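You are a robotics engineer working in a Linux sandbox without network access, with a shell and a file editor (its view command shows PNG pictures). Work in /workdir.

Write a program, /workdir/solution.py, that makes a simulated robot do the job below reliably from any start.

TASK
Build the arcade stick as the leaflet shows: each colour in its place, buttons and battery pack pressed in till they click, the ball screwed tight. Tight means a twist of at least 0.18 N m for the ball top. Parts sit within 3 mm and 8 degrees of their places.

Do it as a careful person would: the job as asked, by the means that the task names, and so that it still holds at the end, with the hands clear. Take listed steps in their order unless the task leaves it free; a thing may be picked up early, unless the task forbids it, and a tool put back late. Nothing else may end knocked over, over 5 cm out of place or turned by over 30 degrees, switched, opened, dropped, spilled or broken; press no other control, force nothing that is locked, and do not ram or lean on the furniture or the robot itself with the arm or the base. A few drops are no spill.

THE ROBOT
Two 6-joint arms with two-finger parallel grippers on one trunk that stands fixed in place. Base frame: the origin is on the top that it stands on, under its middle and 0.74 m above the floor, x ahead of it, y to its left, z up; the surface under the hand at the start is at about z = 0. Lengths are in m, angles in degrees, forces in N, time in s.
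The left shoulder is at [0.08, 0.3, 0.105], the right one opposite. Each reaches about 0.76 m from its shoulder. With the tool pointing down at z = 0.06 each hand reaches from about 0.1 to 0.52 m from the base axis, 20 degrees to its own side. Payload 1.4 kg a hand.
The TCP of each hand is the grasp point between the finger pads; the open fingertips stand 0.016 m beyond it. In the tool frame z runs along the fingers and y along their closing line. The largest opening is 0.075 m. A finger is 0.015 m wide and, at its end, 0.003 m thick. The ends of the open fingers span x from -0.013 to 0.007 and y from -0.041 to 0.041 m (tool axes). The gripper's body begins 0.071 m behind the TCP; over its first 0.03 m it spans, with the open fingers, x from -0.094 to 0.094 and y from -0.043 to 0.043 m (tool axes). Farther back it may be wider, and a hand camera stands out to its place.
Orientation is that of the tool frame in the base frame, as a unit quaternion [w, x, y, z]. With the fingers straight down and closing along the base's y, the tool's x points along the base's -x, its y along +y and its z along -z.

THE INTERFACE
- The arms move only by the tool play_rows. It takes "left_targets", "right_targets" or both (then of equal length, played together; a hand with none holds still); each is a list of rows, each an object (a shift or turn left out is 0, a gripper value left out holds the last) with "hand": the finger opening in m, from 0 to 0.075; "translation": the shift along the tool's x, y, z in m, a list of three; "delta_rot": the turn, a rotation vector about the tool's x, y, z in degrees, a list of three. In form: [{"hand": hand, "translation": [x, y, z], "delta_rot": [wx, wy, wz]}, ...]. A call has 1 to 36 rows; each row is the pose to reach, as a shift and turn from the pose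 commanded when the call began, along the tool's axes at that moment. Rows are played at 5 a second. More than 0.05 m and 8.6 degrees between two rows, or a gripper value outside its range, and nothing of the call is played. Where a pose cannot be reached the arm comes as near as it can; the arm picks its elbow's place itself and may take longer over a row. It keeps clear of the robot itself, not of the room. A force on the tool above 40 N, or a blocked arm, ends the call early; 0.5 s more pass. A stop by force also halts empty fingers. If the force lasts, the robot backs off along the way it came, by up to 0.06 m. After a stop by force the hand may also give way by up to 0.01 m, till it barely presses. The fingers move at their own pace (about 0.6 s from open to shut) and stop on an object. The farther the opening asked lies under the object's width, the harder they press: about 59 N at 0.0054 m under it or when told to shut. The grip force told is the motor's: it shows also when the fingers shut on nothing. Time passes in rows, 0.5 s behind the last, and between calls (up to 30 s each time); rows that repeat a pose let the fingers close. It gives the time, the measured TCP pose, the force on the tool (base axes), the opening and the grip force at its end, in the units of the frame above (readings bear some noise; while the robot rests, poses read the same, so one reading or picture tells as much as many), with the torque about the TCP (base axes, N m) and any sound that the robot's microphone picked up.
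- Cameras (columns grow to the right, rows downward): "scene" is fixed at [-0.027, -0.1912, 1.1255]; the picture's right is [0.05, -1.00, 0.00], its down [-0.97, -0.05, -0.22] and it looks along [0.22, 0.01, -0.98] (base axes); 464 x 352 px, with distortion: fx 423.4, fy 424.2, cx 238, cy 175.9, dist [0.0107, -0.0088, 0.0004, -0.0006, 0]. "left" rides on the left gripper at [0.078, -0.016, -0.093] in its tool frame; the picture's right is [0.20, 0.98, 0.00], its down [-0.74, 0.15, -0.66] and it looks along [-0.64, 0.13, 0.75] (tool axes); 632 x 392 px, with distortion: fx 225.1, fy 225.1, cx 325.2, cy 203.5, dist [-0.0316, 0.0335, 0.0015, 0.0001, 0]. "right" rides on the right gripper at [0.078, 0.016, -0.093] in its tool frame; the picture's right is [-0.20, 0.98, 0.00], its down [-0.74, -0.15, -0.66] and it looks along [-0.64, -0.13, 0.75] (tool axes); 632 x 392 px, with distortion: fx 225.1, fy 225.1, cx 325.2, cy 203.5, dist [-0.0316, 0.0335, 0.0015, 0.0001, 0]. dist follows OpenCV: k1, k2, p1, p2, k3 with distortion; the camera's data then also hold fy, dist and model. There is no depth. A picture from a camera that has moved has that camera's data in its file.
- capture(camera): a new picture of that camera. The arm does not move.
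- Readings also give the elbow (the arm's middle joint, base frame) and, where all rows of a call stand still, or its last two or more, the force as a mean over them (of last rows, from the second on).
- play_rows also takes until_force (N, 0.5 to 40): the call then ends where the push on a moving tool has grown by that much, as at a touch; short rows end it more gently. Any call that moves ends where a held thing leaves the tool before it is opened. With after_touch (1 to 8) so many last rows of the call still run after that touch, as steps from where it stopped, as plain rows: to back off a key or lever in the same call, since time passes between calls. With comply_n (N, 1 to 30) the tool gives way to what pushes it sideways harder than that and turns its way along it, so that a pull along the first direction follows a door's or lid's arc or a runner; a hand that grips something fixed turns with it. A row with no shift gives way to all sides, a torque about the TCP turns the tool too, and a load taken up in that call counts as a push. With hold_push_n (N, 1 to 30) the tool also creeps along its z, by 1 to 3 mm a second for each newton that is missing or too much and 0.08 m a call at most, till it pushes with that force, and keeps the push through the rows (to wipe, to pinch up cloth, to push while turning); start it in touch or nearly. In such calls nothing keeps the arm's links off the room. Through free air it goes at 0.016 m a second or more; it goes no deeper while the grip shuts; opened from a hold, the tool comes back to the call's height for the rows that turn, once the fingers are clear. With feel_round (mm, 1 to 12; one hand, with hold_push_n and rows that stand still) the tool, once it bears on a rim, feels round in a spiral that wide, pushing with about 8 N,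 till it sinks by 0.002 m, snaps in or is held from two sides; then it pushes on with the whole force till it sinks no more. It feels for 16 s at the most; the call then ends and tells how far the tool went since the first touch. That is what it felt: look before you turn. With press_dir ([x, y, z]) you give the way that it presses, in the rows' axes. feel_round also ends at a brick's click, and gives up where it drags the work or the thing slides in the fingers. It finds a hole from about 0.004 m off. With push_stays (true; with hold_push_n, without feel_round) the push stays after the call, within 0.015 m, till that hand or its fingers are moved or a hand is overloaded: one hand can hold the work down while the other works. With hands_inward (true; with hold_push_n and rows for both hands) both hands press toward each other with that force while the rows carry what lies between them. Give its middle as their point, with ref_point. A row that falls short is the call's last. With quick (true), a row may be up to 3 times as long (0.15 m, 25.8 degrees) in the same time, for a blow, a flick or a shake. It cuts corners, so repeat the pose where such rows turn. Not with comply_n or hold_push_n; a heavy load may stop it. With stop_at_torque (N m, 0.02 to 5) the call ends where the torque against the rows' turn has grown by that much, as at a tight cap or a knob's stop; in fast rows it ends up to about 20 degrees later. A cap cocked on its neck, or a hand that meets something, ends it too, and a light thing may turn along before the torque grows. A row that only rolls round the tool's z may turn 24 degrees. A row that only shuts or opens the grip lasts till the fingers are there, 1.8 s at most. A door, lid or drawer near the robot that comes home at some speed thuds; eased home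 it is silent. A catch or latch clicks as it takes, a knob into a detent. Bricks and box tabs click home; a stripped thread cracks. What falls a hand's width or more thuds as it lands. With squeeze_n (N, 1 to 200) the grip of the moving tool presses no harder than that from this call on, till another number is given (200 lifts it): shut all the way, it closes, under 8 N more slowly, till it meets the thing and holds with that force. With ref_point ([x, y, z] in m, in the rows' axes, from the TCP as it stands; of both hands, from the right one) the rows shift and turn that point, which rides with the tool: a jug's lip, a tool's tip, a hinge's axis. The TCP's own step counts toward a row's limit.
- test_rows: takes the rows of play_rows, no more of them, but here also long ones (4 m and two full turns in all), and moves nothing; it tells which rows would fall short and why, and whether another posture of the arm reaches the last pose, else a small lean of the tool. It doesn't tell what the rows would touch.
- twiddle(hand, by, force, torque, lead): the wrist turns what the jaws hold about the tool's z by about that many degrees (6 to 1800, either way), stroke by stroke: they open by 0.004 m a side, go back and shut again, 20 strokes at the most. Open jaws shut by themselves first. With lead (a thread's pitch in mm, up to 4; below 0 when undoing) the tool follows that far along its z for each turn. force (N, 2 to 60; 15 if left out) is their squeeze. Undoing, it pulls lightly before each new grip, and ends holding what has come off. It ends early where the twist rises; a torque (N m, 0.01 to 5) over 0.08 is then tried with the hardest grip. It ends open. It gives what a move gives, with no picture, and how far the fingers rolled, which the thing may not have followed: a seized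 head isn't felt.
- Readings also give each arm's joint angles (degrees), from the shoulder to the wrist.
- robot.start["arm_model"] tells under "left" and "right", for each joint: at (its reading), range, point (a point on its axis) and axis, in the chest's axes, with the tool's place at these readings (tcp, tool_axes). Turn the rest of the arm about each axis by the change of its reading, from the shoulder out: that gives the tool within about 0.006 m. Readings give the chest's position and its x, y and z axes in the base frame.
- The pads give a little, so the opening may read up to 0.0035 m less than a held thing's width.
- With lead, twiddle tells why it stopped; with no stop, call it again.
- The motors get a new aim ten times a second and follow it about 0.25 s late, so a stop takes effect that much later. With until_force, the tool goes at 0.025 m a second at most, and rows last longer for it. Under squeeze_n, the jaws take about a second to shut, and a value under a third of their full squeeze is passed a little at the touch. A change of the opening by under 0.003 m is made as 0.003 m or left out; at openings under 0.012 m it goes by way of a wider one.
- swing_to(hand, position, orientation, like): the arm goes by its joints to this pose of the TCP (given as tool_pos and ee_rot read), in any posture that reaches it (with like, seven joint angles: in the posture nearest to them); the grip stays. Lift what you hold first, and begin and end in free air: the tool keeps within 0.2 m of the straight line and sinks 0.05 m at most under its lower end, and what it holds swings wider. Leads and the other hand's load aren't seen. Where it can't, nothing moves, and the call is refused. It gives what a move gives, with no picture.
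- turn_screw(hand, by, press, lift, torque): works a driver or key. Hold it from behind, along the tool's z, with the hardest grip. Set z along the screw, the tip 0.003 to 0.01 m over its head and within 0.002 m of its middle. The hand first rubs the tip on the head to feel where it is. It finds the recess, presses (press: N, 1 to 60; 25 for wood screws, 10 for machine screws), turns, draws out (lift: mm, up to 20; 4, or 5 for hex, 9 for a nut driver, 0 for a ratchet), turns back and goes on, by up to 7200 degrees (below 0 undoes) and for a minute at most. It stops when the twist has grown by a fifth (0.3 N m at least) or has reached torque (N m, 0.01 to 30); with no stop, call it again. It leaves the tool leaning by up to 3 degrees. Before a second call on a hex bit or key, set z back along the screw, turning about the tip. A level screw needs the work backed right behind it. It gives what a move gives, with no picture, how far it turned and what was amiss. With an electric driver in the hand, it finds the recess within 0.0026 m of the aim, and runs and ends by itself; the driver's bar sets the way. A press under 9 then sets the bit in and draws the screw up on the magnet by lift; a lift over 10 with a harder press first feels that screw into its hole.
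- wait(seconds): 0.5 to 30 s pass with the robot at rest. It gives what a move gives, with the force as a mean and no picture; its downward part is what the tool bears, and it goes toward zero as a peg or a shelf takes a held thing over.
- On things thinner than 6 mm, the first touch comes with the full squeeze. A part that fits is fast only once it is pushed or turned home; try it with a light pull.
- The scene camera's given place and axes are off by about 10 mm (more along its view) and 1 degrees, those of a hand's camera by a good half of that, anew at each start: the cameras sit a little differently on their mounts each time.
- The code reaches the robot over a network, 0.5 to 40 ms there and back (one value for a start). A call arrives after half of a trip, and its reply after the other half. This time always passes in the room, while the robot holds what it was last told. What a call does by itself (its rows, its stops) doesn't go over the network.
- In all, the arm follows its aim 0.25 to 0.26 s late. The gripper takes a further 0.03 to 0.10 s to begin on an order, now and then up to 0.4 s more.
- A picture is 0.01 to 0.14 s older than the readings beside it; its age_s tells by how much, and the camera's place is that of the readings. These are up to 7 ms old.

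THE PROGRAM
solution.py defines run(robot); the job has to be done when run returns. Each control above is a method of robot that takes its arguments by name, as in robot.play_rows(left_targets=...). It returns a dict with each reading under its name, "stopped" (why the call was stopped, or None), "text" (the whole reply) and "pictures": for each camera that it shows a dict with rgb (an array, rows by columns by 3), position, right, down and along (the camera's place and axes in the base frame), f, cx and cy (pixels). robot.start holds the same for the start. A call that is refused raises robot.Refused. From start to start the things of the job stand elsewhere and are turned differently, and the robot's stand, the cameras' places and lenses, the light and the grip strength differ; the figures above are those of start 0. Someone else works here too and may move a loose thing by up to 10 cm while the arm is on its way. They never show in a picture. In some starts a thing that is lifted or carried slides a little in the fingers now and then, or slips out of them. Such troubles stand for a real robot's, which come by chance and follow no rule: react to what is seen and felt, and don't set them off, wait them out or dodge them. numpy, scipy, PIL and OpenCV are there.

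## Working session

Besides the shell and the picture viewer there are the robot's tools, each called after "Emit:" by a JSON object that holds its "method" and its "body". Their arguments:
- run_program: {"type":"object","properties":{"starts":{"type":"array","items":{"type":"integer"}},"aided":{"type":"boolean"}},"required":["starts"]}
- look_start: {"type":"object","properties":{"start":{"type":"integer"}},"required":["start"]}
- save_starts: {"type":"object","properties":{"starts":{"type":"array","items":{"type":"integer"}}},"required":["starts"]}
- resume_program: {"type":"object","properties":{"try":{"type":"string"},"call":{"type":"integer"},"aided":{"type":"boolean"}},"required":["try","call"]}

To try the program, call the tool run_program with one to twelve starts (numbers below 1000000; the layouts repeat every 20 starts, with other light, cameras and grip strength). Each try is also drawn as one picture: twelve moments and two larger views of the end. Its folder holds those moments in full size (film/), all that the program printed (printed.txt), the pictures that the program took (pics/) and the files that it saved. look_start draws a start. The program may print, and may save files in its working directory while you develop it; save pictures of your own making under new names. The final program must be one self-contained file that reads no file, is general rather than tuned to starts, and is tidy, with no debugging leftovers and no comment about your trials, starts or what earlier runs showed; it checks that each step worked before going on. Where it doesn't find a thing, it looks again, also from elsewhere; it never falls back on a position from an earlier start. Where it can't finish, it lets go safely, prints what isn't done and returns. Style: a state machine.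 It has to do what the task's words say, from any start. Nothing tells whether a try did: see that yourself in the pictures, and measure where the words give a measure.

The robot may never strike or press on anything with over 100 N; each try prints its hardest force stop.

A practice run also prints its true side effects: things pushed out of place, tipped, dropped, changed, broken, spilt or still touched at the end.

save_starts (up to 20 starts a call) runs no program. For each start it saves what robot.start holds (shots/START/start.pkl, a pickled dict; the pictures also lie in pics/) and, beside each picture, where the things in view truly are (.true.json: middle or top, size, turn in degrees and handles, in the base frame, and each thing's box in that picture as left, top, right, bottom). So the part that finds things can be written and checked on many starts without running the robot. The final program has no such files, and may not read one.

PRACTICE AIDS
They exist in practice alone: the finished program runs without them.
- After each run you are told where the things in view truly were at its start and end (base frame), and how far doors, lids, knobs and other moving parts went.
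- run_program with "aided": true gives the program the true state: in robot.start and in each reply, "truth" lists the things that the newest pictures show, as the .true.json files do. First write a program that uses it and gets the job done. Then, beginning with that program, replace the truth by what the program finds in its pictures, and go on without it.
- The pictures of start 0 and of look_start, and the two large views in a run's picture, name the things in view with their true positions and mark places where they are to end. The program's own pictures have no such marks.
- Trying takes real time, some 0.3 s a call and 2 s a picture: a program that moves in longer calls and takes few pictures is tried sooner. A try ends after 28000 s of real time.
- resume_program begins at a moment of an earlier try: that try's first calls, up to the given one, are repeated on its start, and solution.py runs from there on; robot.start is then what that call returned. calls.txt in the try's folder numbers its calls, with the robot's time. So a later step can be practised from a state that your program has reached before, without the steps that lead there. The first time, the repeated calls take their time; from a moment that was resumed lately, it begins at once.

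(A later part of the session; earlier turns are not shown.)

```bash
cd /workdir && cat src/s8.py
```

```text
# ---------------------------------------------------------------- the job

CARRYING_GRIP = 20     # N
HARDEST_PRESS = 32     # N
TIGHT = 0.38           # N m as read, which includes the wrist's friction
THREAD_PITCH = 1 * MM
UNGUIDED = np.array([1, 0, 1, 0, 1, 0])   # the shifts and the turn of a part that the jaws don't fix
MOST_FAILURES = 16     # with one part
MOST_STOPS = 60        # moves ended early, in all


class Job:
    """The state machine: each state is a method that returns the next one, or None at the end."""

    def __init__(self, robot):
        self.robot, self.bench = robot, Bench(robot)
        self.part, self.thing = self.bench.parts[0], None
        self.pick, self.direct = None, False   # the stance for taking the part up, and whether it goes home in that grasp
        self.place = None      # of the part on the table, or where it was last known to be
        self.target = None     # its pose in the case's frame when it is home
        self.goal = None       # the pose of the tool that is being worked at
        self.gripped = 0.0     # the opening of the hand that has it
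        self.misses = 0        # failures since it was taken up
        self.stroke = []       # the ball's yaws through which the wrist can turn it, clockwise
        self.turned = self.start_height = 0.0

    def run(self):
        state, stops = self.prepare, 0
        while state and (stops < MOST_STOPS or self.held is not None):
            print(state.__name__.upper(), self.part.name if state.__name__ == "think" else "", self.robot.n)  #D
            try:
                state = state()
            except (Interrupted, self.robot.Refused, ValueError, cv2.error) as trouble:
                if not isinstance(trouble, Interrupted): print("!! EXCEPTION", traceback.format_exc())  #D
                state, stops = self.failed(self.recover, trouble), stops + 1
        missing = [part.name for part in self.bench.parts if not part.done]
        print("Not done: " + ", ".join(missing) if missing else "The arcade stick is built.")

    @property
    def arm(self):
        return self.pick.arm

    @property
    def held(self):
        return self.bench.held

    @held.setter
    def held(self, pose):
        self.bench.held = pose

    def failed(self, then, why):
        """Counts a setback against the present part and names the state to go on with."""
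        part = self.part
        print(f"{part.name}: {why}")
        print("!! FAILED", why)  #D
        part.failures += 1
        self.misses += 1
        if self.goal is not None:
            part.shunned.append(self.goal)
        if part.failures >= 3:
            self.bench.upset.add(part.colour)
        return self.give_up if part.abandoned or part.failures > MOST_FAILURES else then

    # Getting to know the table

    def prepare(self):
        bench = self.bench
        bench.see_case(self.robot.start["pictures"]["scene"])
        for arm in bench.arms:
            arm.follow(arm.way_to(READY))
            arm.fold(FOLDED)
            arm.find_camera()
        bench.overview()
        for arm in bench.arms:
            arm.elbow_room = max(arm.elbow_room, bench.room.breadth(arm.side) - 0.3 - 0.08)
        print("elbow room", [arm.elbow_room for arm in bench.arms])  #D
        bench.wonder()
        return self.calibrate

    def calibrate(self):
        """Ties each arm to the case, which must not have moved meanwhile."""
        bench = self.bench
        for arm in sorted(bench.arms, key=lambda arm: apart(arm.foot, bench.case)):
            for _ in range(3):
                views, case = bench.calibrate(arm), bench.case
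                if bench.overview() < 6 * MM:
                    bench.case = case
                    break
            print("cal", arm.name, len(views), mm(arm.base[:3, 3]), arm.offsets)  #D
            for q, view in views:
                bench.take_in(arm, q, view)
        return self.survey if bench.workers else self.failed(self.calibrate, "the case is not made out")

    def survey(self):
        bench = self.bench
        for _ in range(4):
            if all(bench.find(part) for part in bench.parts) or not bench.explore():
                break
        return self.choose

    # Taking a part up

    def choose(self):
        """Takes the next step of the leaflet; what goes on the shaft needs what lies under it."""
        for part in self.bench.parts if self.bench.workers else ():
            if not part.done and not part.abandoned:
                self.part, self.place = part, self.place if part is self.part else None
                return self.think
            if not part.done and part.kind not in HOLES:
                break
        return self.finish

    def think(self):
        self.thing, self.goal, self.target = self.bench.find(self.part, 0.8), None, None
        if self.thing is None:
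            return self.search
        self.place = self.thing.pose
        self.pick, self.direct = Planner(self.bench, self.part, self.thing.shape(self.part), self.thing).pick(self.place)
        if self.pick is None:
            self.bench.wonder(None if self.part.failures % 2 else self.place)
            for _ in range(1 + self.part.failures // 2 % 4):
                self.bench.explore()
            self.thing.doubt(self.part)
            return self.failed(self.think, "no way to take it")
        print("  plan", self.pick.arm.name, self.direct, "tumble %.0f tilt %.0f lean %.0f cost %.1f yaw %.0f" % (self.pick.kind.tumble, 57.3 * np.arcsin(self.pick.grasp[0, 2]), 57.3 * self.pick.grasp[2, 1], self.pick.cost, yaw_of(self.pick.place)), self.arm.joints_for(self.pick.poses[1]).round(), mm(self.place[:2, 3]))  #D
        return self.approach

    def search(self):
        """Looks round where the part last was, then everywhere."""
        for near, views in ((self.place, 4), (None, 10)):
            self.bench.wonder(near)
            for _ in range(views):
                self.bench.explore()
                if self.bench.find(self.part):
                    return self.think
        self.bench.overview()
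        self.part.failures += 4
        return self.failed(self.inspect, "not found")

    def forget(self):
        self.bench.things = [thing for thing in self.bench.things if thing is not self.thing]

    def locate(self, view, place, span):
        return self.bench.locate(view, self.pick.kind, self.part.colour, place, span)

    def approach(self):
        """Hovers over the part and makes sure that it is there, with room for the fingers."""
        bench, arm, pick, thing = self.bench, self.arm, self.pick, self.thing
        self.goal = pick.poses[0]
        bench.travel(arm, arm.joints_for(self.goal), pick.kind.width + BERTH)
        view = arm.look()
        bench.take_in(arm, arm.q, view)
        if thing not in bench.things or thing.likeness(self.part) < 1:
            thing.doubt(self.part)
            return self.failed(self.think, "not where it was")
        turned = abs(wrap(yaw_of(thing.pose) - yaw_of(pick.place), pick.kind.symmetry))
        if thing.shape(self.part) is not pick.kind or turned > 14 or apart(thing.pose, pick.place) > 0.016:
            self.goal = None
            return self.failed(self.think, "it lies otherwise")
        place = self.locate(view, pick.place, 14 * MM)
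        if place is None:
            self.forget()
            return self.failed(self.think, "not made out")
        self.place = thing.pose = place
        lowest = arm.joints_for(with_tips_at(place @ pick.grasp, 0))
        if bench.clearance(but=thing).of_arm(arm, [lowest], arm.opening) > pick.cost + 40:
            return self.failed(self.think, "something is in the way")
        return self.straddle

    def straddle(self):
        """Lowers the open fingers round the part till they touch the table, which tells its height."""
        arm, grasp, kind = self.arm, self.pick.grasp, self.pick.kind
        slant = arm.opening / 2 * abs(grasp[2, 1])
        arm.glide(with_tips_at(self.place @ grasp, kind.height + slant + 8 * MM))
        view = arm.look()
        place = self.locate(view, self.place, 6 * MM)
        if place is None:
            self.thing.doubt(self.part)
            return self.failed(self.retreat, "gone from under the hand")
        arm.settle(with_tips_at(place @ grasp, kind.height + slant + 8 * MM), 1.8 * MM)
        table = arm.feel(place @ grasp, slant) - slant
        print("   table %.1f push %.1f" % (table / MM, arm.push))  #D
        if table > 12 * MM:
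            self.thing.doubt(self.part)
            return self.failed(self.retreat, "the fingers met something")
        to_eye = view.pose[:3, 3] - place[:3, 3] - [0, 0, kind.height / 2]
        self.place = shift(*to_eye * table / to_eye[2]) @ place
        return self.take

    def take(self):
        arm, grasp, kind = self.arm, self.pick.grasp, self.pick.kind
        arm.settle(self.place @ grasp, 1.2 * MM)
        place = self.locate(arm.look(), self.place, 4 * MM)
        if place is None:
            self.thing.doubt(self.part)
            return self.failed(self.retreat, "gone from between the fingers")
        arm.settle(place @ grasp, 2.5 * MM)
        miss = to_step(grasp @ inv(arm.tool) @ place)
        print("   take", mm(miss))  #D
        widest = kind.width + (4 if kind.tumble else 1.5) * MM
        if not self.close_on(from_step(miss * UNGUIDED), kind.width - 4 * MM, widest):
            self.thing.doubt(self.part)
            return self.failed(self.retreat, "not the width of the part")
        self.forget()
        arm.rise(HOVER - kind.tips)
        return self.bring if self.direct else self.set_down

    def close_on(self, offset, narrowest, widest):
        """Grips the part, which is off the planned grasp by an offset; returns whether the opening bears that out."""
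        arm, before = self.arm, self.arm.opening
        arm.grip(0, squeeze_n=CARRYING_GRIP)
        print("   opening %.1f" % (arm.opening / MM))  #D
        if narrowest < arm.opening < widest:
            self.held, self.gripped, self.misses, arm.heard_snap = inv(self.pick.grasp) @ offset, arm.opening, 0, False
        else:
            arm.grip(before)
        return self.held is not None

    def has_hold(self):
        return self.arm.opening > (self.gripped - 2 * MM if self.direct else self.gripped / 2)

    def clear(self, arm):
        """Lifts a hand clear of the loose parts and, over the case, of the shaft."""
        height = 0.11 if self.bench.on_case(arm.tool[None, :3, 3], 0.01)[0] else HOVER
        if height > tip_height(arm.tool) + 5 * MM:
            arm.rise(height - tip_height(arm.tool))

    def retreat(self):
        self.clear(self.arm)
        return self.think

    def set_down(self):
        """Puts the part on the table, as nearly upright as can be, to be taken up anew."""
        bench, arm, part, kind = self.bench, self.arm, self.part, self.pick.kind
        self.target = None
        if not self.has_hold():
            return self.lost
        grasp = kind.righted(inv(self.held))
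        rest = Planner(bench, part, kind).rest(arm, grasp)
        if rest is None and self.pick.place[2, 3] > 0:
            return self.failed(self.give_up, "no room to set it down")
        self.goal, tips = (rest.poses[0], tip_height(grasp)) if rest else (self.pick.poses[0], tip_height(inv(self.held)))
        print("  rest", rest and (round(rest.cost, 1), mm(rest.place[:2, 3]), "tilt %.0f" % (57.3 * np.arcsin(grasp[0, 2])), arm.joints_for(self.goal).round()))  #D
        bench.travel(arm, arm.joints_for(self.goal))
        if not self.has_hold():
            return self.lost
        arm.glide(with_tips_at(self.goal, tips + 0.012))
        arm.feel(self.goal, tips, pace=0.002)
        arm.relax()
        self.place, self.held, self.goal = level(arm.tool @ inv(grasp), 0), None, None
        arm.grip(self.gripped + BERTH)
        self.clear(arm)
        if part.colour in bench.upset:
            bench.take_in(arm, arm.q, arm.look())
        else:
            bench.things.append(Thing([Sighting(kind, part.colour, self.place, 0.5, (arm.tool @ arm.mount)[:3, 3])]))
        return self.failed(self.think, "set down for a new grasp")

    # Putting it in its place

    def over_home(self, height):
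        """Pose of the tool with the part's underside at a height above its hole or the shaft."""
        part = self.part
        return self.bench.case @ shift(z=(part.entry - part.home)[2, 3] + height) @ self.target @ inv(self.held)

    def look_at_work(self):
        """Corrects the poses of the part in the hand and of the case; returns whether the case was made out."""
        arm, kind = self.arm, self.part.kind
        view = arm.look()
        if self.held is not None:
            fit = fit_held(view, kind, inv(arm.mount) @ self.held)
            print("   held", mm(to_step(inv(self.held) @ arm.mount @ fit.pose)), fit.hits, round(fit.share, 2))  #D
            if fit.beats(0.35):
                self.held = self.held @ from_step(to_step(inv(self.held) @ arm.mount @ fit.pose) * UNGUIDED)
            view.hidden |= view.covered([carry(inv(arm.mount) @ self.held, piece) for piece in kind.pieces], 4)
        return self.bench.sight_case(view)

    def has_pivoted(self):
        return tilt_of(self.held @ self.pick.grasp) > 10

    def bring(self):
        """Takes the part over its place, high enough to clear the shaft, and finds the case from there."""
        bench, arm, part = self.bench, self.arm, self.part
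        if not self.has_hold():
            return self.lost
        stance = Planner(bench, part, part.kind).fit(arm, inv(self.held)) if self.misses < 4 else None
        if stance is None:
            return self.set_down
        self.goal, self.target = stance.poses[0], part.home @ turn("z", yaw_of(stance.place) - yaw_of(bench.case))
        bench.travel(arm, arm.eased(self.over_home(SHAFT_LENGTH + 0.012 - part.entry[2, 3])))
        if not self.has_hold():
            return self.lost
        before = bench.case
        if not self.look_at_work():
            bench.overview()
            return self.failed(self.bring, "the case has moved")
        if self.has_pivoted():
            return self.failed(self.set_down, "it has pivoted in the fingers")
        return self.align if apart(before, bench.case) < 0.015 else self.failed(self.bring, "the case has shifted")

    def align(self):
        """Holds the part just over its place; after a miss, a little to either side of it."""
        arm = self.arm
        arm.glide(self.over_home(9 * MM))
        if not self.has_hold():
            return self.lost
        if not self.look_at_work():
            return self.failed(self.bring, "the case is not made out")
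        if self.has_pivoted():
            return self.failed(self.set_down, "it has pivoted in the fingers")
        self.held = self.held @ shift((0, 0, 2 * MM, -2 * MM)[self.misses % 4])
        arm.settle(self.over_home(5 * MM))
        print("   align", mm(to_step(inv(self.over_home(5 * MM)) @ arm.tool)), self.robot.n)  #D
        return self.insert if self.has_hold() else self.lost

    def insert(self):
        """Lowers the part gently, stage by stage; on the shaft's shoulder it is rubbed to and fro till it passes."""
        arm, kind = self.arm, self.part.kind
        for stage, depth in enumerate(STAGES[kind]):
            goal = self.over_home(-depth * MM)
            arm.glide(goal, pace=0.002)
            for radius, bearing, ease in ((6, 0, 4), (7, 30, 0), (8, 15, 4), (8, 45, 2)) if stage and kind not in HOLES else ():
                if tip_height(arm.tool) - tip_height(goal) < 3.5 * MM:
                    break
                print("   insert gap %.1f push %.1f" % ((tip_height(arm.tool) - tip_height(goal)) / MM, arm.push), mm(to_step(inv(goal) @ arm.tool)))  #D
                arm.rub(radius * MM, bearing + 8 * self.part.failures, ease * MM)
            gap = tip_height(arm.tool) - tip_height(goal)
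            print("   insert gap %.1f push %.1f" % (gap / MM, arm.push), mm(to_step(inv(goal) @ arm.tool)))  #D
            if not self.has_hold():
                return self.lost
            if gap > 3.5 * MM:
                if stage == 0 and gap > (depth + 2) * MM:
                    self.held = self.held @ shift(z=depth * MM - gap)
                arm.relax()
                arm.rise(tip_height(self.over_home(9 * MM)) - tip_height(arm.tool))
                return self.failed(self.align if self.misses < 3 else self.set_down, "it does not go in")
        self.part.placed = True
        return self.start_thread if kind is BALL else self.let_go

    def let_go(self):
        arm, part = self.arm, self.part
        self.held, self.goal = None, arm.tool
        arm.grip(part.kind.width + RELEASE)
        top = (self.bench.case @ part.home)[2, 3] + part.kind.height
        arm.rise(max(top, 0 if part.kind in HOLES else PANEL_HEIGHT + SHAFT_LENGTH) + 0.016 - tip_height(arm.tool))
        if part.kind in HOLES:
            return self.press
        part.done = not part.abandoned
        arm.look()  #D
        return self.choose

    def press(self):
        """Presses on the part's top with the shut fingertips till it clicks."""
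        arm, part = self.arm, self.part
        self.look_at_work()
        top = self.bench.case @ self.target @ shift(z=part.kind.height)
        tool = shift(*top[:3, 3] - self.goal[:3, 3]) @ self.goal @ shift(z=-TIP)
        tool = with_tips_at(tool, top[2, 3])
        arm.grip(0)
        arm.settle(shift(z=10 * MM) @ tool, 1.5 * MM)
        arm.touch(tool, 6 * MM, pace=0.003)
        for _ in range(10):
            gap = tip_height(arm.tool) - top[2, 3]
            print("   press gap %.1f push %.1f" % (gap / MM, arm.push), mm(to_step(inv(tool) @ arm.tool)))  #D
            if arm.heard_snap or arm.push > HARDEST_PRESS or not -5 * MM < gap < 6 * MM:
                break
            arm.force(shift(z=-6 * MM))
        arm.relax()
        arm.rise(0.018)
        part.done = arm.heard_snap
        if part.done:
            return self.choose
        if gap < -5 * MM:
            part.placed = False
            return self.failed(self.inspect, "not in its hole")
        return self.failed(self.press if gap < 4 * MM and self.misses % 3 < 2 else self.reclaim, "no click")

    # Screwing the ball on

    def on_shaft(self, yaw, press=0.0):
        """Joint readings with the ball at a yaw, as far down the thread as it has been turned."""
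        tool = level(self.bench.case @ self.part.home, 0)
        tool = tool @ turn("z", yaw - yaw_of(tool)) @ inv(self.held)
        return self.arm.joints_for(with_tips_at(tool, self.start_height - THREAD_PITCH * self.turned / 360 - press))

    def ball_yaw(self):
        middle = (self.stroke[0] + self.stroke[-1]) / 2
        return middle + wrap(yaw_of(self.arm.tool @ self.held) - middle)

    def start_thread(self):
        """Rests the ball on the thread and works out how far the wrist can turn it either way."""
        arm, clearance = self.arm, self.bench.clearance(shaft=False)
        self.start_height = arm.feel(self.over_home(0), tip_height(arm.tool), pace=0.002)
        self.turned, yaw, ends = 0.0, yaw_of(arm.tool @ self.held), []
        print("   thread %.1f" % ((self.start_height - tip_height(self.over_home(0))) / MM))  #D

        def has_room(to):
            q = self.on_shaft(to)
            return joint_room(q) > 4 and arm.allows(q) and clearance.cost([arm.underside(q, 0.045)])[0] < 20

        for way in (6, -6):
            yaws = list(itertools.takewhile(has_room, yaw + way * np.arange(1, 45)))
            while yaws and not arm.passes([self.on_shaft(to, 8 * MM) for to in yaws]):
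                yaws = yaws[:-2]
            ends.append(yaws)
        self.stroke = ends[0][::-1] + [yaw] + ends[1]
        print("   stroke", len(self.stroke) * 6)  #D
        if len(self.stroke) > 4:
            return self.screw
        self.part.placed, self.stroke = False, []
        self.clear(arm)
        return self.failed(self.set_down, "no room to turn it")

    def screw(self):
        """Turns the ball through one stroke of the wrist, unless the twist rises."""
        arm, before = self.arm, self.ball_yaw()
        arm.grip(0, squeeze_n=200)
        try:
            arm.follow([self.on_shaft(yaw, 5 * MM) for yaw in self.stroke if yaw < before - 2] or [arm.q], stop_at_torque=0.2)
            following = self.regrip
        except Interrupted:
            following = self.tighten
        self.turned += before - self.ball_yaw()
        print("   turned %.0f twist %.2f z %.1f" % (self.turned, arm.twist, tip_height(arm.tool) / MM), tr(self.robot, "ball top", "arcade stick case"))  #D
        return following if self.turned < 10 * 360 else self.failed(self.give_up, "it does not get tight")

    def regrip(self):
        """Opens the fingers and winds the wrist back."""
        arm, now = self.arm, self.ball_yaw()
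        arm.relax()
        arm.grip(BALL.width + BERTH)
        arm.follow([self.on_shaft(yaw) for yaw in self.stroke[::-1] if yaw > now] or [arm.q])
        arm.settle(arm.tool_at(self.on_shaft(self.stroke[0])), 1.2 * MM)
        return self.screw

    def tighten(self):
        """Twists in small steps, bearing down to keep the case still, till the mean of the last readings says tight."""
        arm, axis, before = self.arm, level(self.bench.case @ self.part.home, 0), self.ball_yaw()
        arm.force(shift(z=-8 * MM))
        twists = []
        while self.ball_yaw() > self.stroke[-1] + 3 and len(twists) < 20:
            arm.force(axis @ turn("z", -3) @ inv(axis))
            twists.append(arm.twist)
            if len(twists) >= 5 and not TIGHT / 3 < np.mean(twists[-5:]) < TIGHT:
                break
        print("   tighten %.1f" % (before - self.ball_yaw()), twists, tr(self.robot, "ball top", "arcade stick case"))  #D
        self.turned += before - self.ball_yaw()
        arm.relax()
        if len(twists) >= 5 and np.mean(twists[-5:]) >= TIGHT:
            return self.let_go
        return self.regrip if len(twists) < 5 or max(twists) > TIGHT / 2 else self.screw

    # Trouble and the end

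    def recover(self):
        """Backs out of a move that was stopped."""
        arm, part = self.bench.busy, self.part
        if not self.bench.workers:
            return self.calibrate
        if part.placed and not part.done:
            return self.let_go if part.kind is not BALL or self.held is None else self.regrip if self.stroke else self.start_thread
        if self.held is not None and not self.has_hold():
            return self.lost
        if arm:
            self.clear(arm)
        return self.choose if self.held is None else self.bring if self.direct else self.set_down

    def lost(self):
        """Decides where to look for a part that has left the fingers."""
        bench, arm, part = self.bench, self.arm, self.part
        self.held, self.place, self.goal = None, arm.tool, None
        bench.upset.add(part.colour)
        self.clear(arm)
        arm.look()  #D
        if self.target is None or apart(self.place, bench.case @ part.home) > 0.02:
            return self.failed(self.inspect if bench.on_case(self.place[None, :3, 3], 0.03)[0] else self.search, "dropped")
        self.goal, part.placed = bench.case @ self.target @ self.pick.grasp, part.kind in HOLES
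        return self.failed(self.press if part.placed else self.reclaim, "dropped over its place")

    def reclaim(self):
        """Feels with the fingers for a part that sits askew in its hole or has fallen onto the shaft."""
        arm, part, kind = self.arm, self.part, self.part.kind
        part.placed = False
        self.bench.upset.add(part.colour)
        arm.grip(kind.width + RELEASE)
        for height in CATCHES.get(kind, (4 * MM,)):
            self.goal = self.bench.case @ shift(z=height) @ self.target @ self.pick.grasp
            arm.settle(with_tips_at(self.goal, tip_height(arm.tool)), 1.5 * MM)
            arm.glide(self.goal, pace=0.004)
            if self.close_on(np.eye(4), kind.width - 4 * MM, kind.width + 4 * MM):
                part.placed = height == 0
                return self.let_go if part.placed else self.pull_out if kind in HOLES else self.insert
        self.clear(arm)
        return self.failed(self.inspect, "not in its place")

    def pull_out(self):
        self.arm.rise(0.03)
        self.look_at_work()
        return self.set_down

    def inspect(self):
        """Looks for the part on the panel."""
        bench, self.goal, self.target = self.bench, None, None
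        arm = min(bench.workers, key=lambda arm: apart(arm.foot, bench.case))
        for _ in range(3):
            view = bench.view_case(arm)
            place = find_stray(view, bench.case, bench.parts, self.part) if view and bench.sight_case(view) else None
            if place is not None:
                self.place = place
                return self.salvage
        return self.search

    def salvage(self):
        """Takes the part off the panel, however it lies."""
        bench, part, kind = self.bench, self.part, self.part.kind
        pick = Planner(bench, part, kind).salvage(self.place)
        if pick is None:
            return self.failed(self.give_up, "no way to take it off the panel")
        self.pick, self.direct, self.goal, arm = pick, False, pick.poses[0], pick.arm
        print("  salvage", arm.name, round(pick.cost, 1), mm(self.place[:2, 3]))  #D
        bench.travel(arm, arm.joints_for(self.goal), kind.width + WIDE_BERTH)
        view = arm.look()
        place = find_stray(view, bench.case, bench.parts, part) if bench.sight_case(view) else None
        if place is None or apart(place, self.place) > 0.025:
            return self.failed(self.inspect, "not seen on the panel")
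        tool, panel = shift(*(place - pick.place)[:2, 3]) @ self.goal, bench.case[2, 3]
        arm.settle(with_tips_at(tool, panel + kind.radius * 2 + 6 * MM), 1.5 * MM)
        arm.glide(with_tips_at(tool, panel + 3 * MM), pace=0.004)
        arm.relax()
        if not self.close_on(shift(z=kind.tips - kind.height / 2), 0.8 * min(kind.width, kind.height), arm.opening - 2 * MM):
            self.clear(arm)
            return self.failed(self.inspect, "missed on the panel")
        self.clear(arm)
        return self.set_down

    def give_up(self):
        """Leaves the part, on the table if it is still in the hand."""
        again, self.part.abandoned = self.part.abandoned, True
        if self.held is None:
            return self.choose
        return self.let_go if self.part.placed else self.release if again else self.set_down

    def release(self):
        """Lowers the part onto whatever is under the hand, and opens."""
        arm, self.held = self.arm, None
        with contextlib.suppress(Interrupted):
            arm.descend()
        arm.grip(self.gripped + RELEASE)
        self.clear(arm)
        return self.choose

    def finish(self):
        self.bench.park()


def run(robot):
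    Job(robot).run()
```

```bash
cd /workdir && cat src/s6.py; cat t1.py; cat src/dev.py
```

```text
class Bench:
    """The arms and what is known of the table."""

    def __init__(self, robot):
        self.robot = robot
        self.arms = [Arm(robot, name) for name in SIDES]
        self.parts = [Part(*step) for step in LEAFLET]
        self.room = Room()
        self.case = self.scene = None
        self.things = []      # sightings of loose parts
        self.upset = set()    # colours of the parts that may have fallen over
        self.spots = self.room.level(0.015)[::4, ::4].reshape(-1, 3).astype(float)
        self.interest = np.zeros(len(self.spots))
        self.busy = None      # the arm that isn't parked
        self.held = None      # the pose of a part in that arm's tool frame

    def see_case(self, picture):
        """Maps the bare table in a picture of the scene camera; returns the fit of the case in it."""
        view = self.scene = View(picture)
        view.hidden = self.shadow([(arm, arm.q) for arm in self.arms])
        self.room.carve(view, view.table(), 2)
        guesses = [find_case(view, self.room)] + [self.case] * (self.case is not None)
        sights, leeway = [(view, case_model(self.parts))], [0.02, 0.02, 1e-4, 0.01, 0.01, 4]
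        fits = [fit_outline(sights, inv(view.pose) @ guess, leeway, (8, 5, 3, 2)) for guess in guesses]
        fit = max(fits, key=lambda fit: fit.hits)
        print("overview", mm((view.pose @ fit.pose)[:2, 3]), round(yaw_of(view.pose @ fit.pose), 1), fit.hits, round(fit.share, 2))  #D
        if self.case is None or fit.beats(0.4):
            self.case = level(view.pose @ fit.pose, PANEL_HEIGHT)
        return fit

    def shadow(self, postures):
        """Mask of what arms at joint readings hide from the scene camera."""
        return self.scene.covered([carry(inv(self.scene.pose), piece) for arm, q in postures for piece in arm.body(q)], 2)

    def overview(self):
        """Takes the arms out of the scene camera's way and finds the case; returns how far it has moved."""
        self.park()
        before = self.case
        around = self.spots[np.linalg.norm(self.spots - before[:3, 3], axis=1) < 0.3]
        pixels = self.scene.project(np.vstack([self.landmarks(), around[::8]]))
        choices = [list(zip(self.arms, pair)) for pair in itertools.product((FOLDED, READY, FORWARD), repeat=2)]
        for postures in sorted(choices, key=lambda choice: sample(self.shadow(choice), pixels, 0).sum() // 8)[:4]:
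            for arm, q in postures:
                arm.fold(q)
            if self.see_case(self.robot.capture(camera="scene")["pictures"]["scene"]).beats(0.5):
                break
        return np.abs(carry(before, PANEL) - carry(self.case, PANEL)).max()

    def clearance(self, but=None, shaft=True):
        heights = self.room.tops()
        for arm, (corners, height) in itertools.product(self.arms, ((FOOT_SWEEP, 0), (FOOT_PLATE, 0.006))):
            self.room.stamp(heights, carry(arm.foot, corners), height)
        self.room.stamp(heights, carry(self.case, CASE_BODY), PANEL_HEIGHT)
        standing = [(thing.kind, thing.pose) for thing in self.things if thing is not but]
        standing += [(part.kind, self.case @ part.home) for part in self.parts if part.placed and (shaft or part.kind in HOLES)]
        for kind, pose in standing:
            self.room.stamp(heights, carry(pose, kind.corners), pose[2, 3] + kind.height)
        if shaft:
            self.room.stamp(heights, carry(self.case, SHAFT_BODY), PANEL_HEIGHT + SHAFT_LENGTH)
        return Clearance(self.room, heights)

    def park(self):
        if self.busy:
            self.travel(self.busy, READY)
            self.busy.fold(FOLDED)
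            self.busy = None

    def call_up(self, arm):
        """Gets an arm ready, the other one raised out of its way."""
        self.park()
        self.arms[arm is self.arms[0]].fold(RAISED)
        arm.fold(READY)
        arm.anchor()
        self.busy = arm

    def travel(self, arm, q, hand=None):
        """Takes an arm to joint readings by the clearest of a few ways, the other arm parked."""
        if self.busy is not arm:
            self.call_up(arm)
        clearance, opening = self.clearance(), max(arm.opening, hand or 0)
        azimuths = arm.side * np.array([arm.q[0], q[0], (arm.q[0] + q[0]) / 2, 0])
        vias = [None] + [(foot(arm.side) @ turn("z", azimuth) @ shift(0.26))[:2, 3] for azimuth in azimuths]
        ways = [arm.way_to(q, via=via) for via in vias]
        overreaches = [max(map(arm.overreach, way)) for way in ways]
        costs = [clearance.of_arm(arm, way, opening) + 0.1 * len(way) + 5000 * over for way, over in zip(ways, overreaches)]
        for index in np.argsort(costs):
            if overreaches[index] < 0.025 and arm.passes(ways[index]):
                return arm.follow(ways[index], hand)
        raise Interrupted("no clear way")

    def vantages(self, arm):
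        """Joint readings from which a hand's camera can look over the table."""
        stances = [np.r_[(foot(arm.side) @ turn("z", azimuth) @ shift(out))[:2, 3], TRAVEL_HEIGHT, 180, 0, roll]
                   for azimuth in range(-90, 76, 15) for out in (0.2, 0.28, 0.36, 0.42) for roll in range(-105, 106, 35)]
        joints = [arm.eased_at(stance) for stance in stances]
        joints = np.array([q for q in joints if joint_room(q) > 1 and arm.allows(q) and arm.tool_at(q)[0, 3] > 0.08])
        clear = self.clearance().cost([arm.underside(q, arm.opening) for q in joints]) < 0.1
        return np.vstack([joints[clear]] + [READY + [0, 0, 0, 0, 0, roll] for roll in range(-105, 106, 35)])

    def in_sight(self, arm, q, points):
        """How well the hand's camera would see each point from joint readings, from 0 to 1."""
        camera = arm.tool_at(q) @ arm.mount
        local = carry(inv(camera), points)
        seen = sample(arm.lens.hidden, arm.lens.pixels(local), 1) == 0
        return (seen & ~self.behind_case(camera, points)) * np.clip((0.42 - np.linalg.norm(local, axis=1)) / 0.15, 0, 1)

    def on_case(self, points, margin=0.0):
        return (np.abs(carry(inv(self.case), points)[:, :2]) < PANEL[:, :2].max(0) + margin).all(1)

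    def behind_case(self, camera, points, margin=0.0):
        share = (PANEL_HEIGHT - points[:, 2:]) / (camera[2, 3] - points[:, 2:])
        return (share[:, 0] > 0.01) & self.on_case(points + share * (camera[:3, 3] - points), margin)

    def landmarks(self):
        """Points on the panel's rim and at its holes."""
        holes = [np.r_[part.home[:2, 3], 0] for part in self.parts]
        return carry(self.case, np.vstack([loop(PANEL, 0.02, DARK)[:, 0], np.repeat(holes, 3, 0)]))

    def visit(self, arm, vantages, gains):
        """Looks from the best of some vantages that the arm can get to."""
        for index in np.argsort(gains)[::-1][:6]:
            try:
                self.travel(arm, vantages[index], 15 * MM)
                return arm.look()
            except Interrupted:
                continue
        return None

    def view_case(self, arm):
        """Looks at the case from a vantage unlike those already used."""
        vantages, landmarks = self.vantages(arm), self.landmarks()
        novelty = [np.prod([min(1, 0.2 + np.abs(q - other) @ [1, 1, 0, 0, 0, 0.6] / 70) for other in arm.outlooks[-5:]])
                   for q in vantages]
        view = self.visit(arm, vantages, np.array([self.in_sight(arm, q, landmarks).sum() for q in vantages]) * novelty)
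        arm.outlooks.append(arm.q)
        return view

    def glance(self, arm):
        """Looks to both sides from where the hand waits, and roughly maps the air above the table."""
        views = []
        self.call_up(arm)
        for roll in (-70, 70):
            arm.fold(READY + [0, 0, 0, 0, 0, roll])
            views.append((arm.q, view := arm.look()))
            self.room.carve(view, view.table(), 0.5, lowest=0.08)
        return views

    def calibrate(self, arm):
        """Learns an arm's errors from views of the case; returns the views, or none if they disagree."""
        heights, arm.outlooks = self.room.heights.copy(), []
        glances, views, sightings = self.glance(arm), [], []
        while len(views) < 8 and len(sightings) < 4:
            view = self.view_case(arm)
            if view is None:
                break
            views.append((arm.q, view))
            fit = fit_case(view, self.parts, self.case, wide=True)
            if fit.beats(0.67):
                view.pose = self.case @ inv(fit.pose)
                sightings.append((arm.q, view.pose))
                worst = arm.calibrate(sightings)
            self.room.carve(view, view.table(), 0.5, lowest=0.08)
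        self.room.heights, views = heights, glances + views
        arm.calibrated = len(sightings) > 1 and worst < 5 * MM
        if not arm.calibrated:
            return []
        arm.wood = np.median([view.wood for _, view in views], axis=0)
        for q, view in views:
            view.pose = arm.tool_at(q) @ arm.mount
        return views

    def take_in(self, arm, q, view):
        """Brings the list of loose parts and the map up to date with a hand's view."""
        camera = inv(view.pose)
        self.things = [thing for thing in self.things if not is_gone(view, thing)]
        wanted = {(shape, part.colour) for part in self.parts for shape in part.shapes
                  if not part.placed and (shape is part.kind or part.colour in self.upset)}
        view.case = view.covered([carry(camera @ self.case, CASE_BODY)], 3) > 0
        for rivals in detect(view, wanted):
            same = [thing for thing in self.things if is_same(thing, rivals[0], view)]
            if same:
                same[0].add(rivals)
            else:
                self.things.append(Thing(rivals))
        known = view.covered([carry(camera @ thing.pose, piece) for thing in self.things for piece in thing.kind.pieces], 7)
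        self.room.carve(view, view.table() | ((known > 0) & (view.hidden == 0)), 0.5)
        self.interest *= 1 - 0.7 * self.in_sight(arm, q, self.spots)

    def wonder(self, near=None):
        """Marks where loose parts may lie: round a place, or anywhere within reach."""
        reach = np.min([np.linalg.norm(self.spots[:, :2] - foot(side)[:2, 3], axis=1) for side in SIDES.values()], axis=0)
        possible = (reach > 0.05) & (reach < 0.62) & (self.spots[:, 0] > 0) & ~self.on_case(self.spots)
        centre, spread = (self.case, 0.45) if near is None else (near, 0.12)
        distance = np.linalg.norm(self.spots[:, :2] - centre[:2, 3], axis=1)
        self.interest = possible * (0.03 + 1 / (1 + (distance / spread) ** 6))

    @property
    def workers(self):
        return [arm for arm in self.arms if arm.calibrated]

    def explore(self):
        """Takes the view that shows most of what is of interest; returns whether there was one."""
        offers = []
        for arm in self.workers:
            vantages = self.vantages(arm)
            gains = np.array([self.in_sight(arm, q, self.spots) @ self.interest for q in vantages])
            offers.append((gains.max(initial=0) * (1.5 if arm is self.busy else 1), arm, vantages, gains))
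        _, arm, vantages, gains = max(offers, key=lambda offer: offer[0])
        view = self.visit(arm, vantages, gains)
        if view is not None:
            self.take_in(arm, arm.q, view)
        return view is not None

    def find(self, part, likeness=0.999):
        """The thing that is most like a part, or None."""
        return max((thing for thing in self.things if thing.likeness(part) >= likeness),
                   key=lambda thing: (thing.likeness(part), thing.worth), default=None)

    def locate(self, view, kind, colour, place, span):
        """Pose of a loose part near a place in a hand's view, or None."""
        if self.behind_case(view.pose, place[None, :3, 3], kind.radius)[0]:
            view.hidden |= view.covered([carry(inv(view.pose) @ self.case, CASE_BODY)], 3)
        return locate(view, kind, colour, place, span)

    def sight_case(self, view):
        """Corrects the pose of the case by a hand's view; returns whether it was made out."""
        for wide in (False, True):
            fit = fit_case(view, self.parts, self.case, wide)
            print("   case", mm(to_step(inv(self.case) @ view.pose @ fit.pose)), fit.hits, round(fit.share, 2))  #D
            if fit.beats(0.6 if wide else 0.54):
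                self.case = view.pose @ fit.pose
                return True
        return False
from snap import *
import sys
r=Run(int(sys.argv[1]),int(sys.argv[2])); e=[e for e in r.L if e['call']=='snap' and e['n']>=int(sys.argv[3])][0]
b,me,part=bench_of(r,e); K=[k for k in part.shapes if k.tumble==e['tumble']][0]; P=Planner(b,part,K,me)
print(e['part'],e['tumble'],mm(e['place'][:2,3]),[(t.colour,round(t.kind.height*1e3),mm(t.pose[:2,3]).round()) for t in b.things],P.table.walls,[a.elbow_room for a in b.arms],[mm(a.foot[:2,3]) for a in b.arms])
for arm in b.arms:
  res=[]
  for tilt,lean,flip in itertools.product(TILTS,(0,)+LEANS,(0,180) if K.tumble else (0,)):
    f=P.on_table(arm,K.turned(level(e['place'],0)),turn('z',flip)@K.grasp(tilt,lean)); res+=[(round(s.cost),round(max(arm.crowding(arm.joints_for(p),.042) for p in s.poses)),tilt,lean) for s in f[:1]]
  print(arm.name,sorted(res)[:5],P.takers.get(arm))
h=P.table.heights; im=cv2.applyColorMap((np.clip(h/.2,0,1)**.5*255).astype('u1'),cv2.COLORMAP_JET)[::-1,::-1][50:170,130:340]
cv2.imwrite('v/a.png',cv2.resize(im,None,fx=3,fy=3,interpolation=cv2.INTER_NEAREST))

def mm(x): return np.asarray(x)*([1e3,1e3,1e3,1,1,1] if len(x)==6 else 1e3)
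# ================= development harness
import pickle, sys, time, traceback
np.set_printoptions(suppress=True, linewidth=220, precision=2)
LOG=[]
class Proxy:
    def __init__(s,r): s._r=r; s.start=r.start; s.Refused=r.Refused; s.truth=r.start.get('truth'); s.last=r.start; s.n=0; s.npic=0; s.alltruth={}; s.note_truth(r.start)
    def note_truth(s,r):
        for t in r.get('truth') or []: s.alltruth.setdefault(t['name'],[]); s.alltruth[t['name']]=[x for x in s.alltruth[t['name']] if t['name']=='small black button' and np.hypot(x['centre'][0]-t['centre'][0],x['centre'][1]-t['centre'][1])>.01]+[t]
    def __getattr__(s,k):
        f=getattr(s._r,k)
        def call(**kw):
            r=f(**kw); s.n+=1
            e={a:b for a,b in r.items() if a!='pictures'}
            if r.get('pictures'):
                e['pictures']={c:{a:b for a,b in p.items() if a!='rgb'} for c,p in r['pictures'].items()}
                if k=='capture': s.npic+=1; s.note_truth(r); s.truth=r.get('truth')
            if 'time_s' in r and 'left_opening' in r: s.last=r
            extra=[l for l in r.get('text','').split('\n') if not l.startswith(('left_','right_','chest','time_s')) and 'joints allow' not in l and not l.startswith('stops so far') and 'every row is in reach' not in l]
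            if extra and k not in('capture','test_rows'): print('   [%d %s]'%(s.n,k),' / '.join(extra)[:420])
            LOG.append(dict(call=k,kw={a:b for a,b in kw.items() if not a.endswith('_targets')},r=e,n=s.n)); return r
        return call
_look=Arm.look
def look(self):
    v=_look(self); v.index=self.robot.npic
    LOG.append(dict(call='look',h=self.name,q=self.q.copy(),aim=self.aim.copy(),opening=self.opening,pose=v.pose.copy(),mount=self.mount.copy(),wood=v.wood,index=v.index,truth=self.robot.truth,who=sys._getframe(1).f_code.co_name,n=self.robot.n)); return v
Arm.look=look
_follow=Arm.follow
def follow(self,path,hand=None,**kw):
    q0,a0=self.q.copy(),self.aim.copy()
    try: return _follow(self,path,hand,**kw)
    finally: LOG.append(dict(call='follow',h=self.name,q0=q0,a0=a0,goal=path[-1],q=self.q.copy(),aim=self.aim.copy(),rows=len(path),who=sys._getframe(2).f_code.co_name,n=self.robot.n))
Arm.follow=follow
def mm_(x): return np.asarray(x)*([1e3,1e3,1e3,1,1,1] if len(x)==6 else 1e3)
def tr(robot,*names): return [(t['name'][:5],t['centre'],t['yaw'],t['tilt']) for t in robot.last.get('truth') or [] if t['name'] in names]
_pinit=Planner.__init__
def pinit(self,bench,part,kind,thing=None):
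    _pinit(self,bench,part,kind,thing)
    if thing is not None: LOG.append(dict(call='snap',n=bench.robot.n,part=part.name,place=thing.pose,heights=bench.room.heights.astype(np.float16),case=bench.case,things=[(t.kind.width,t.kind.height,t.colour,t.pose,t is thing) for t in bench.things],tumble=kind.tumble,placed=[p.placed for p in bench.parts],arms=[(a.base,a.offsets,a.mount,a.elbow_room,a.calibrated) for a in bench.arms]))
Planner.__init__=pinit
_run=globals().get('experiment') or run
def run(robot):
    so=sys.stdout; sys.stdout=open('out.txt','w',buffering=1); t=time.time(); p=Proxy(robot); LOG.append(dict(call='start',truth=p.truth))
    try: _run(p)
    except Exception: traceback.print_exc(file=sys.stdout)
    finally:
        print('END calls',p.n,'pics',p.npic,'real',round(time.time()-t),'sim',p.last['time_s']); sys.stdout.close(); sys.stdout=so; pickle.dump(LOG,open('log.pkl','wb'))
        print(''.join(open('out.txt').readlines()[-2:])[-200:])
```

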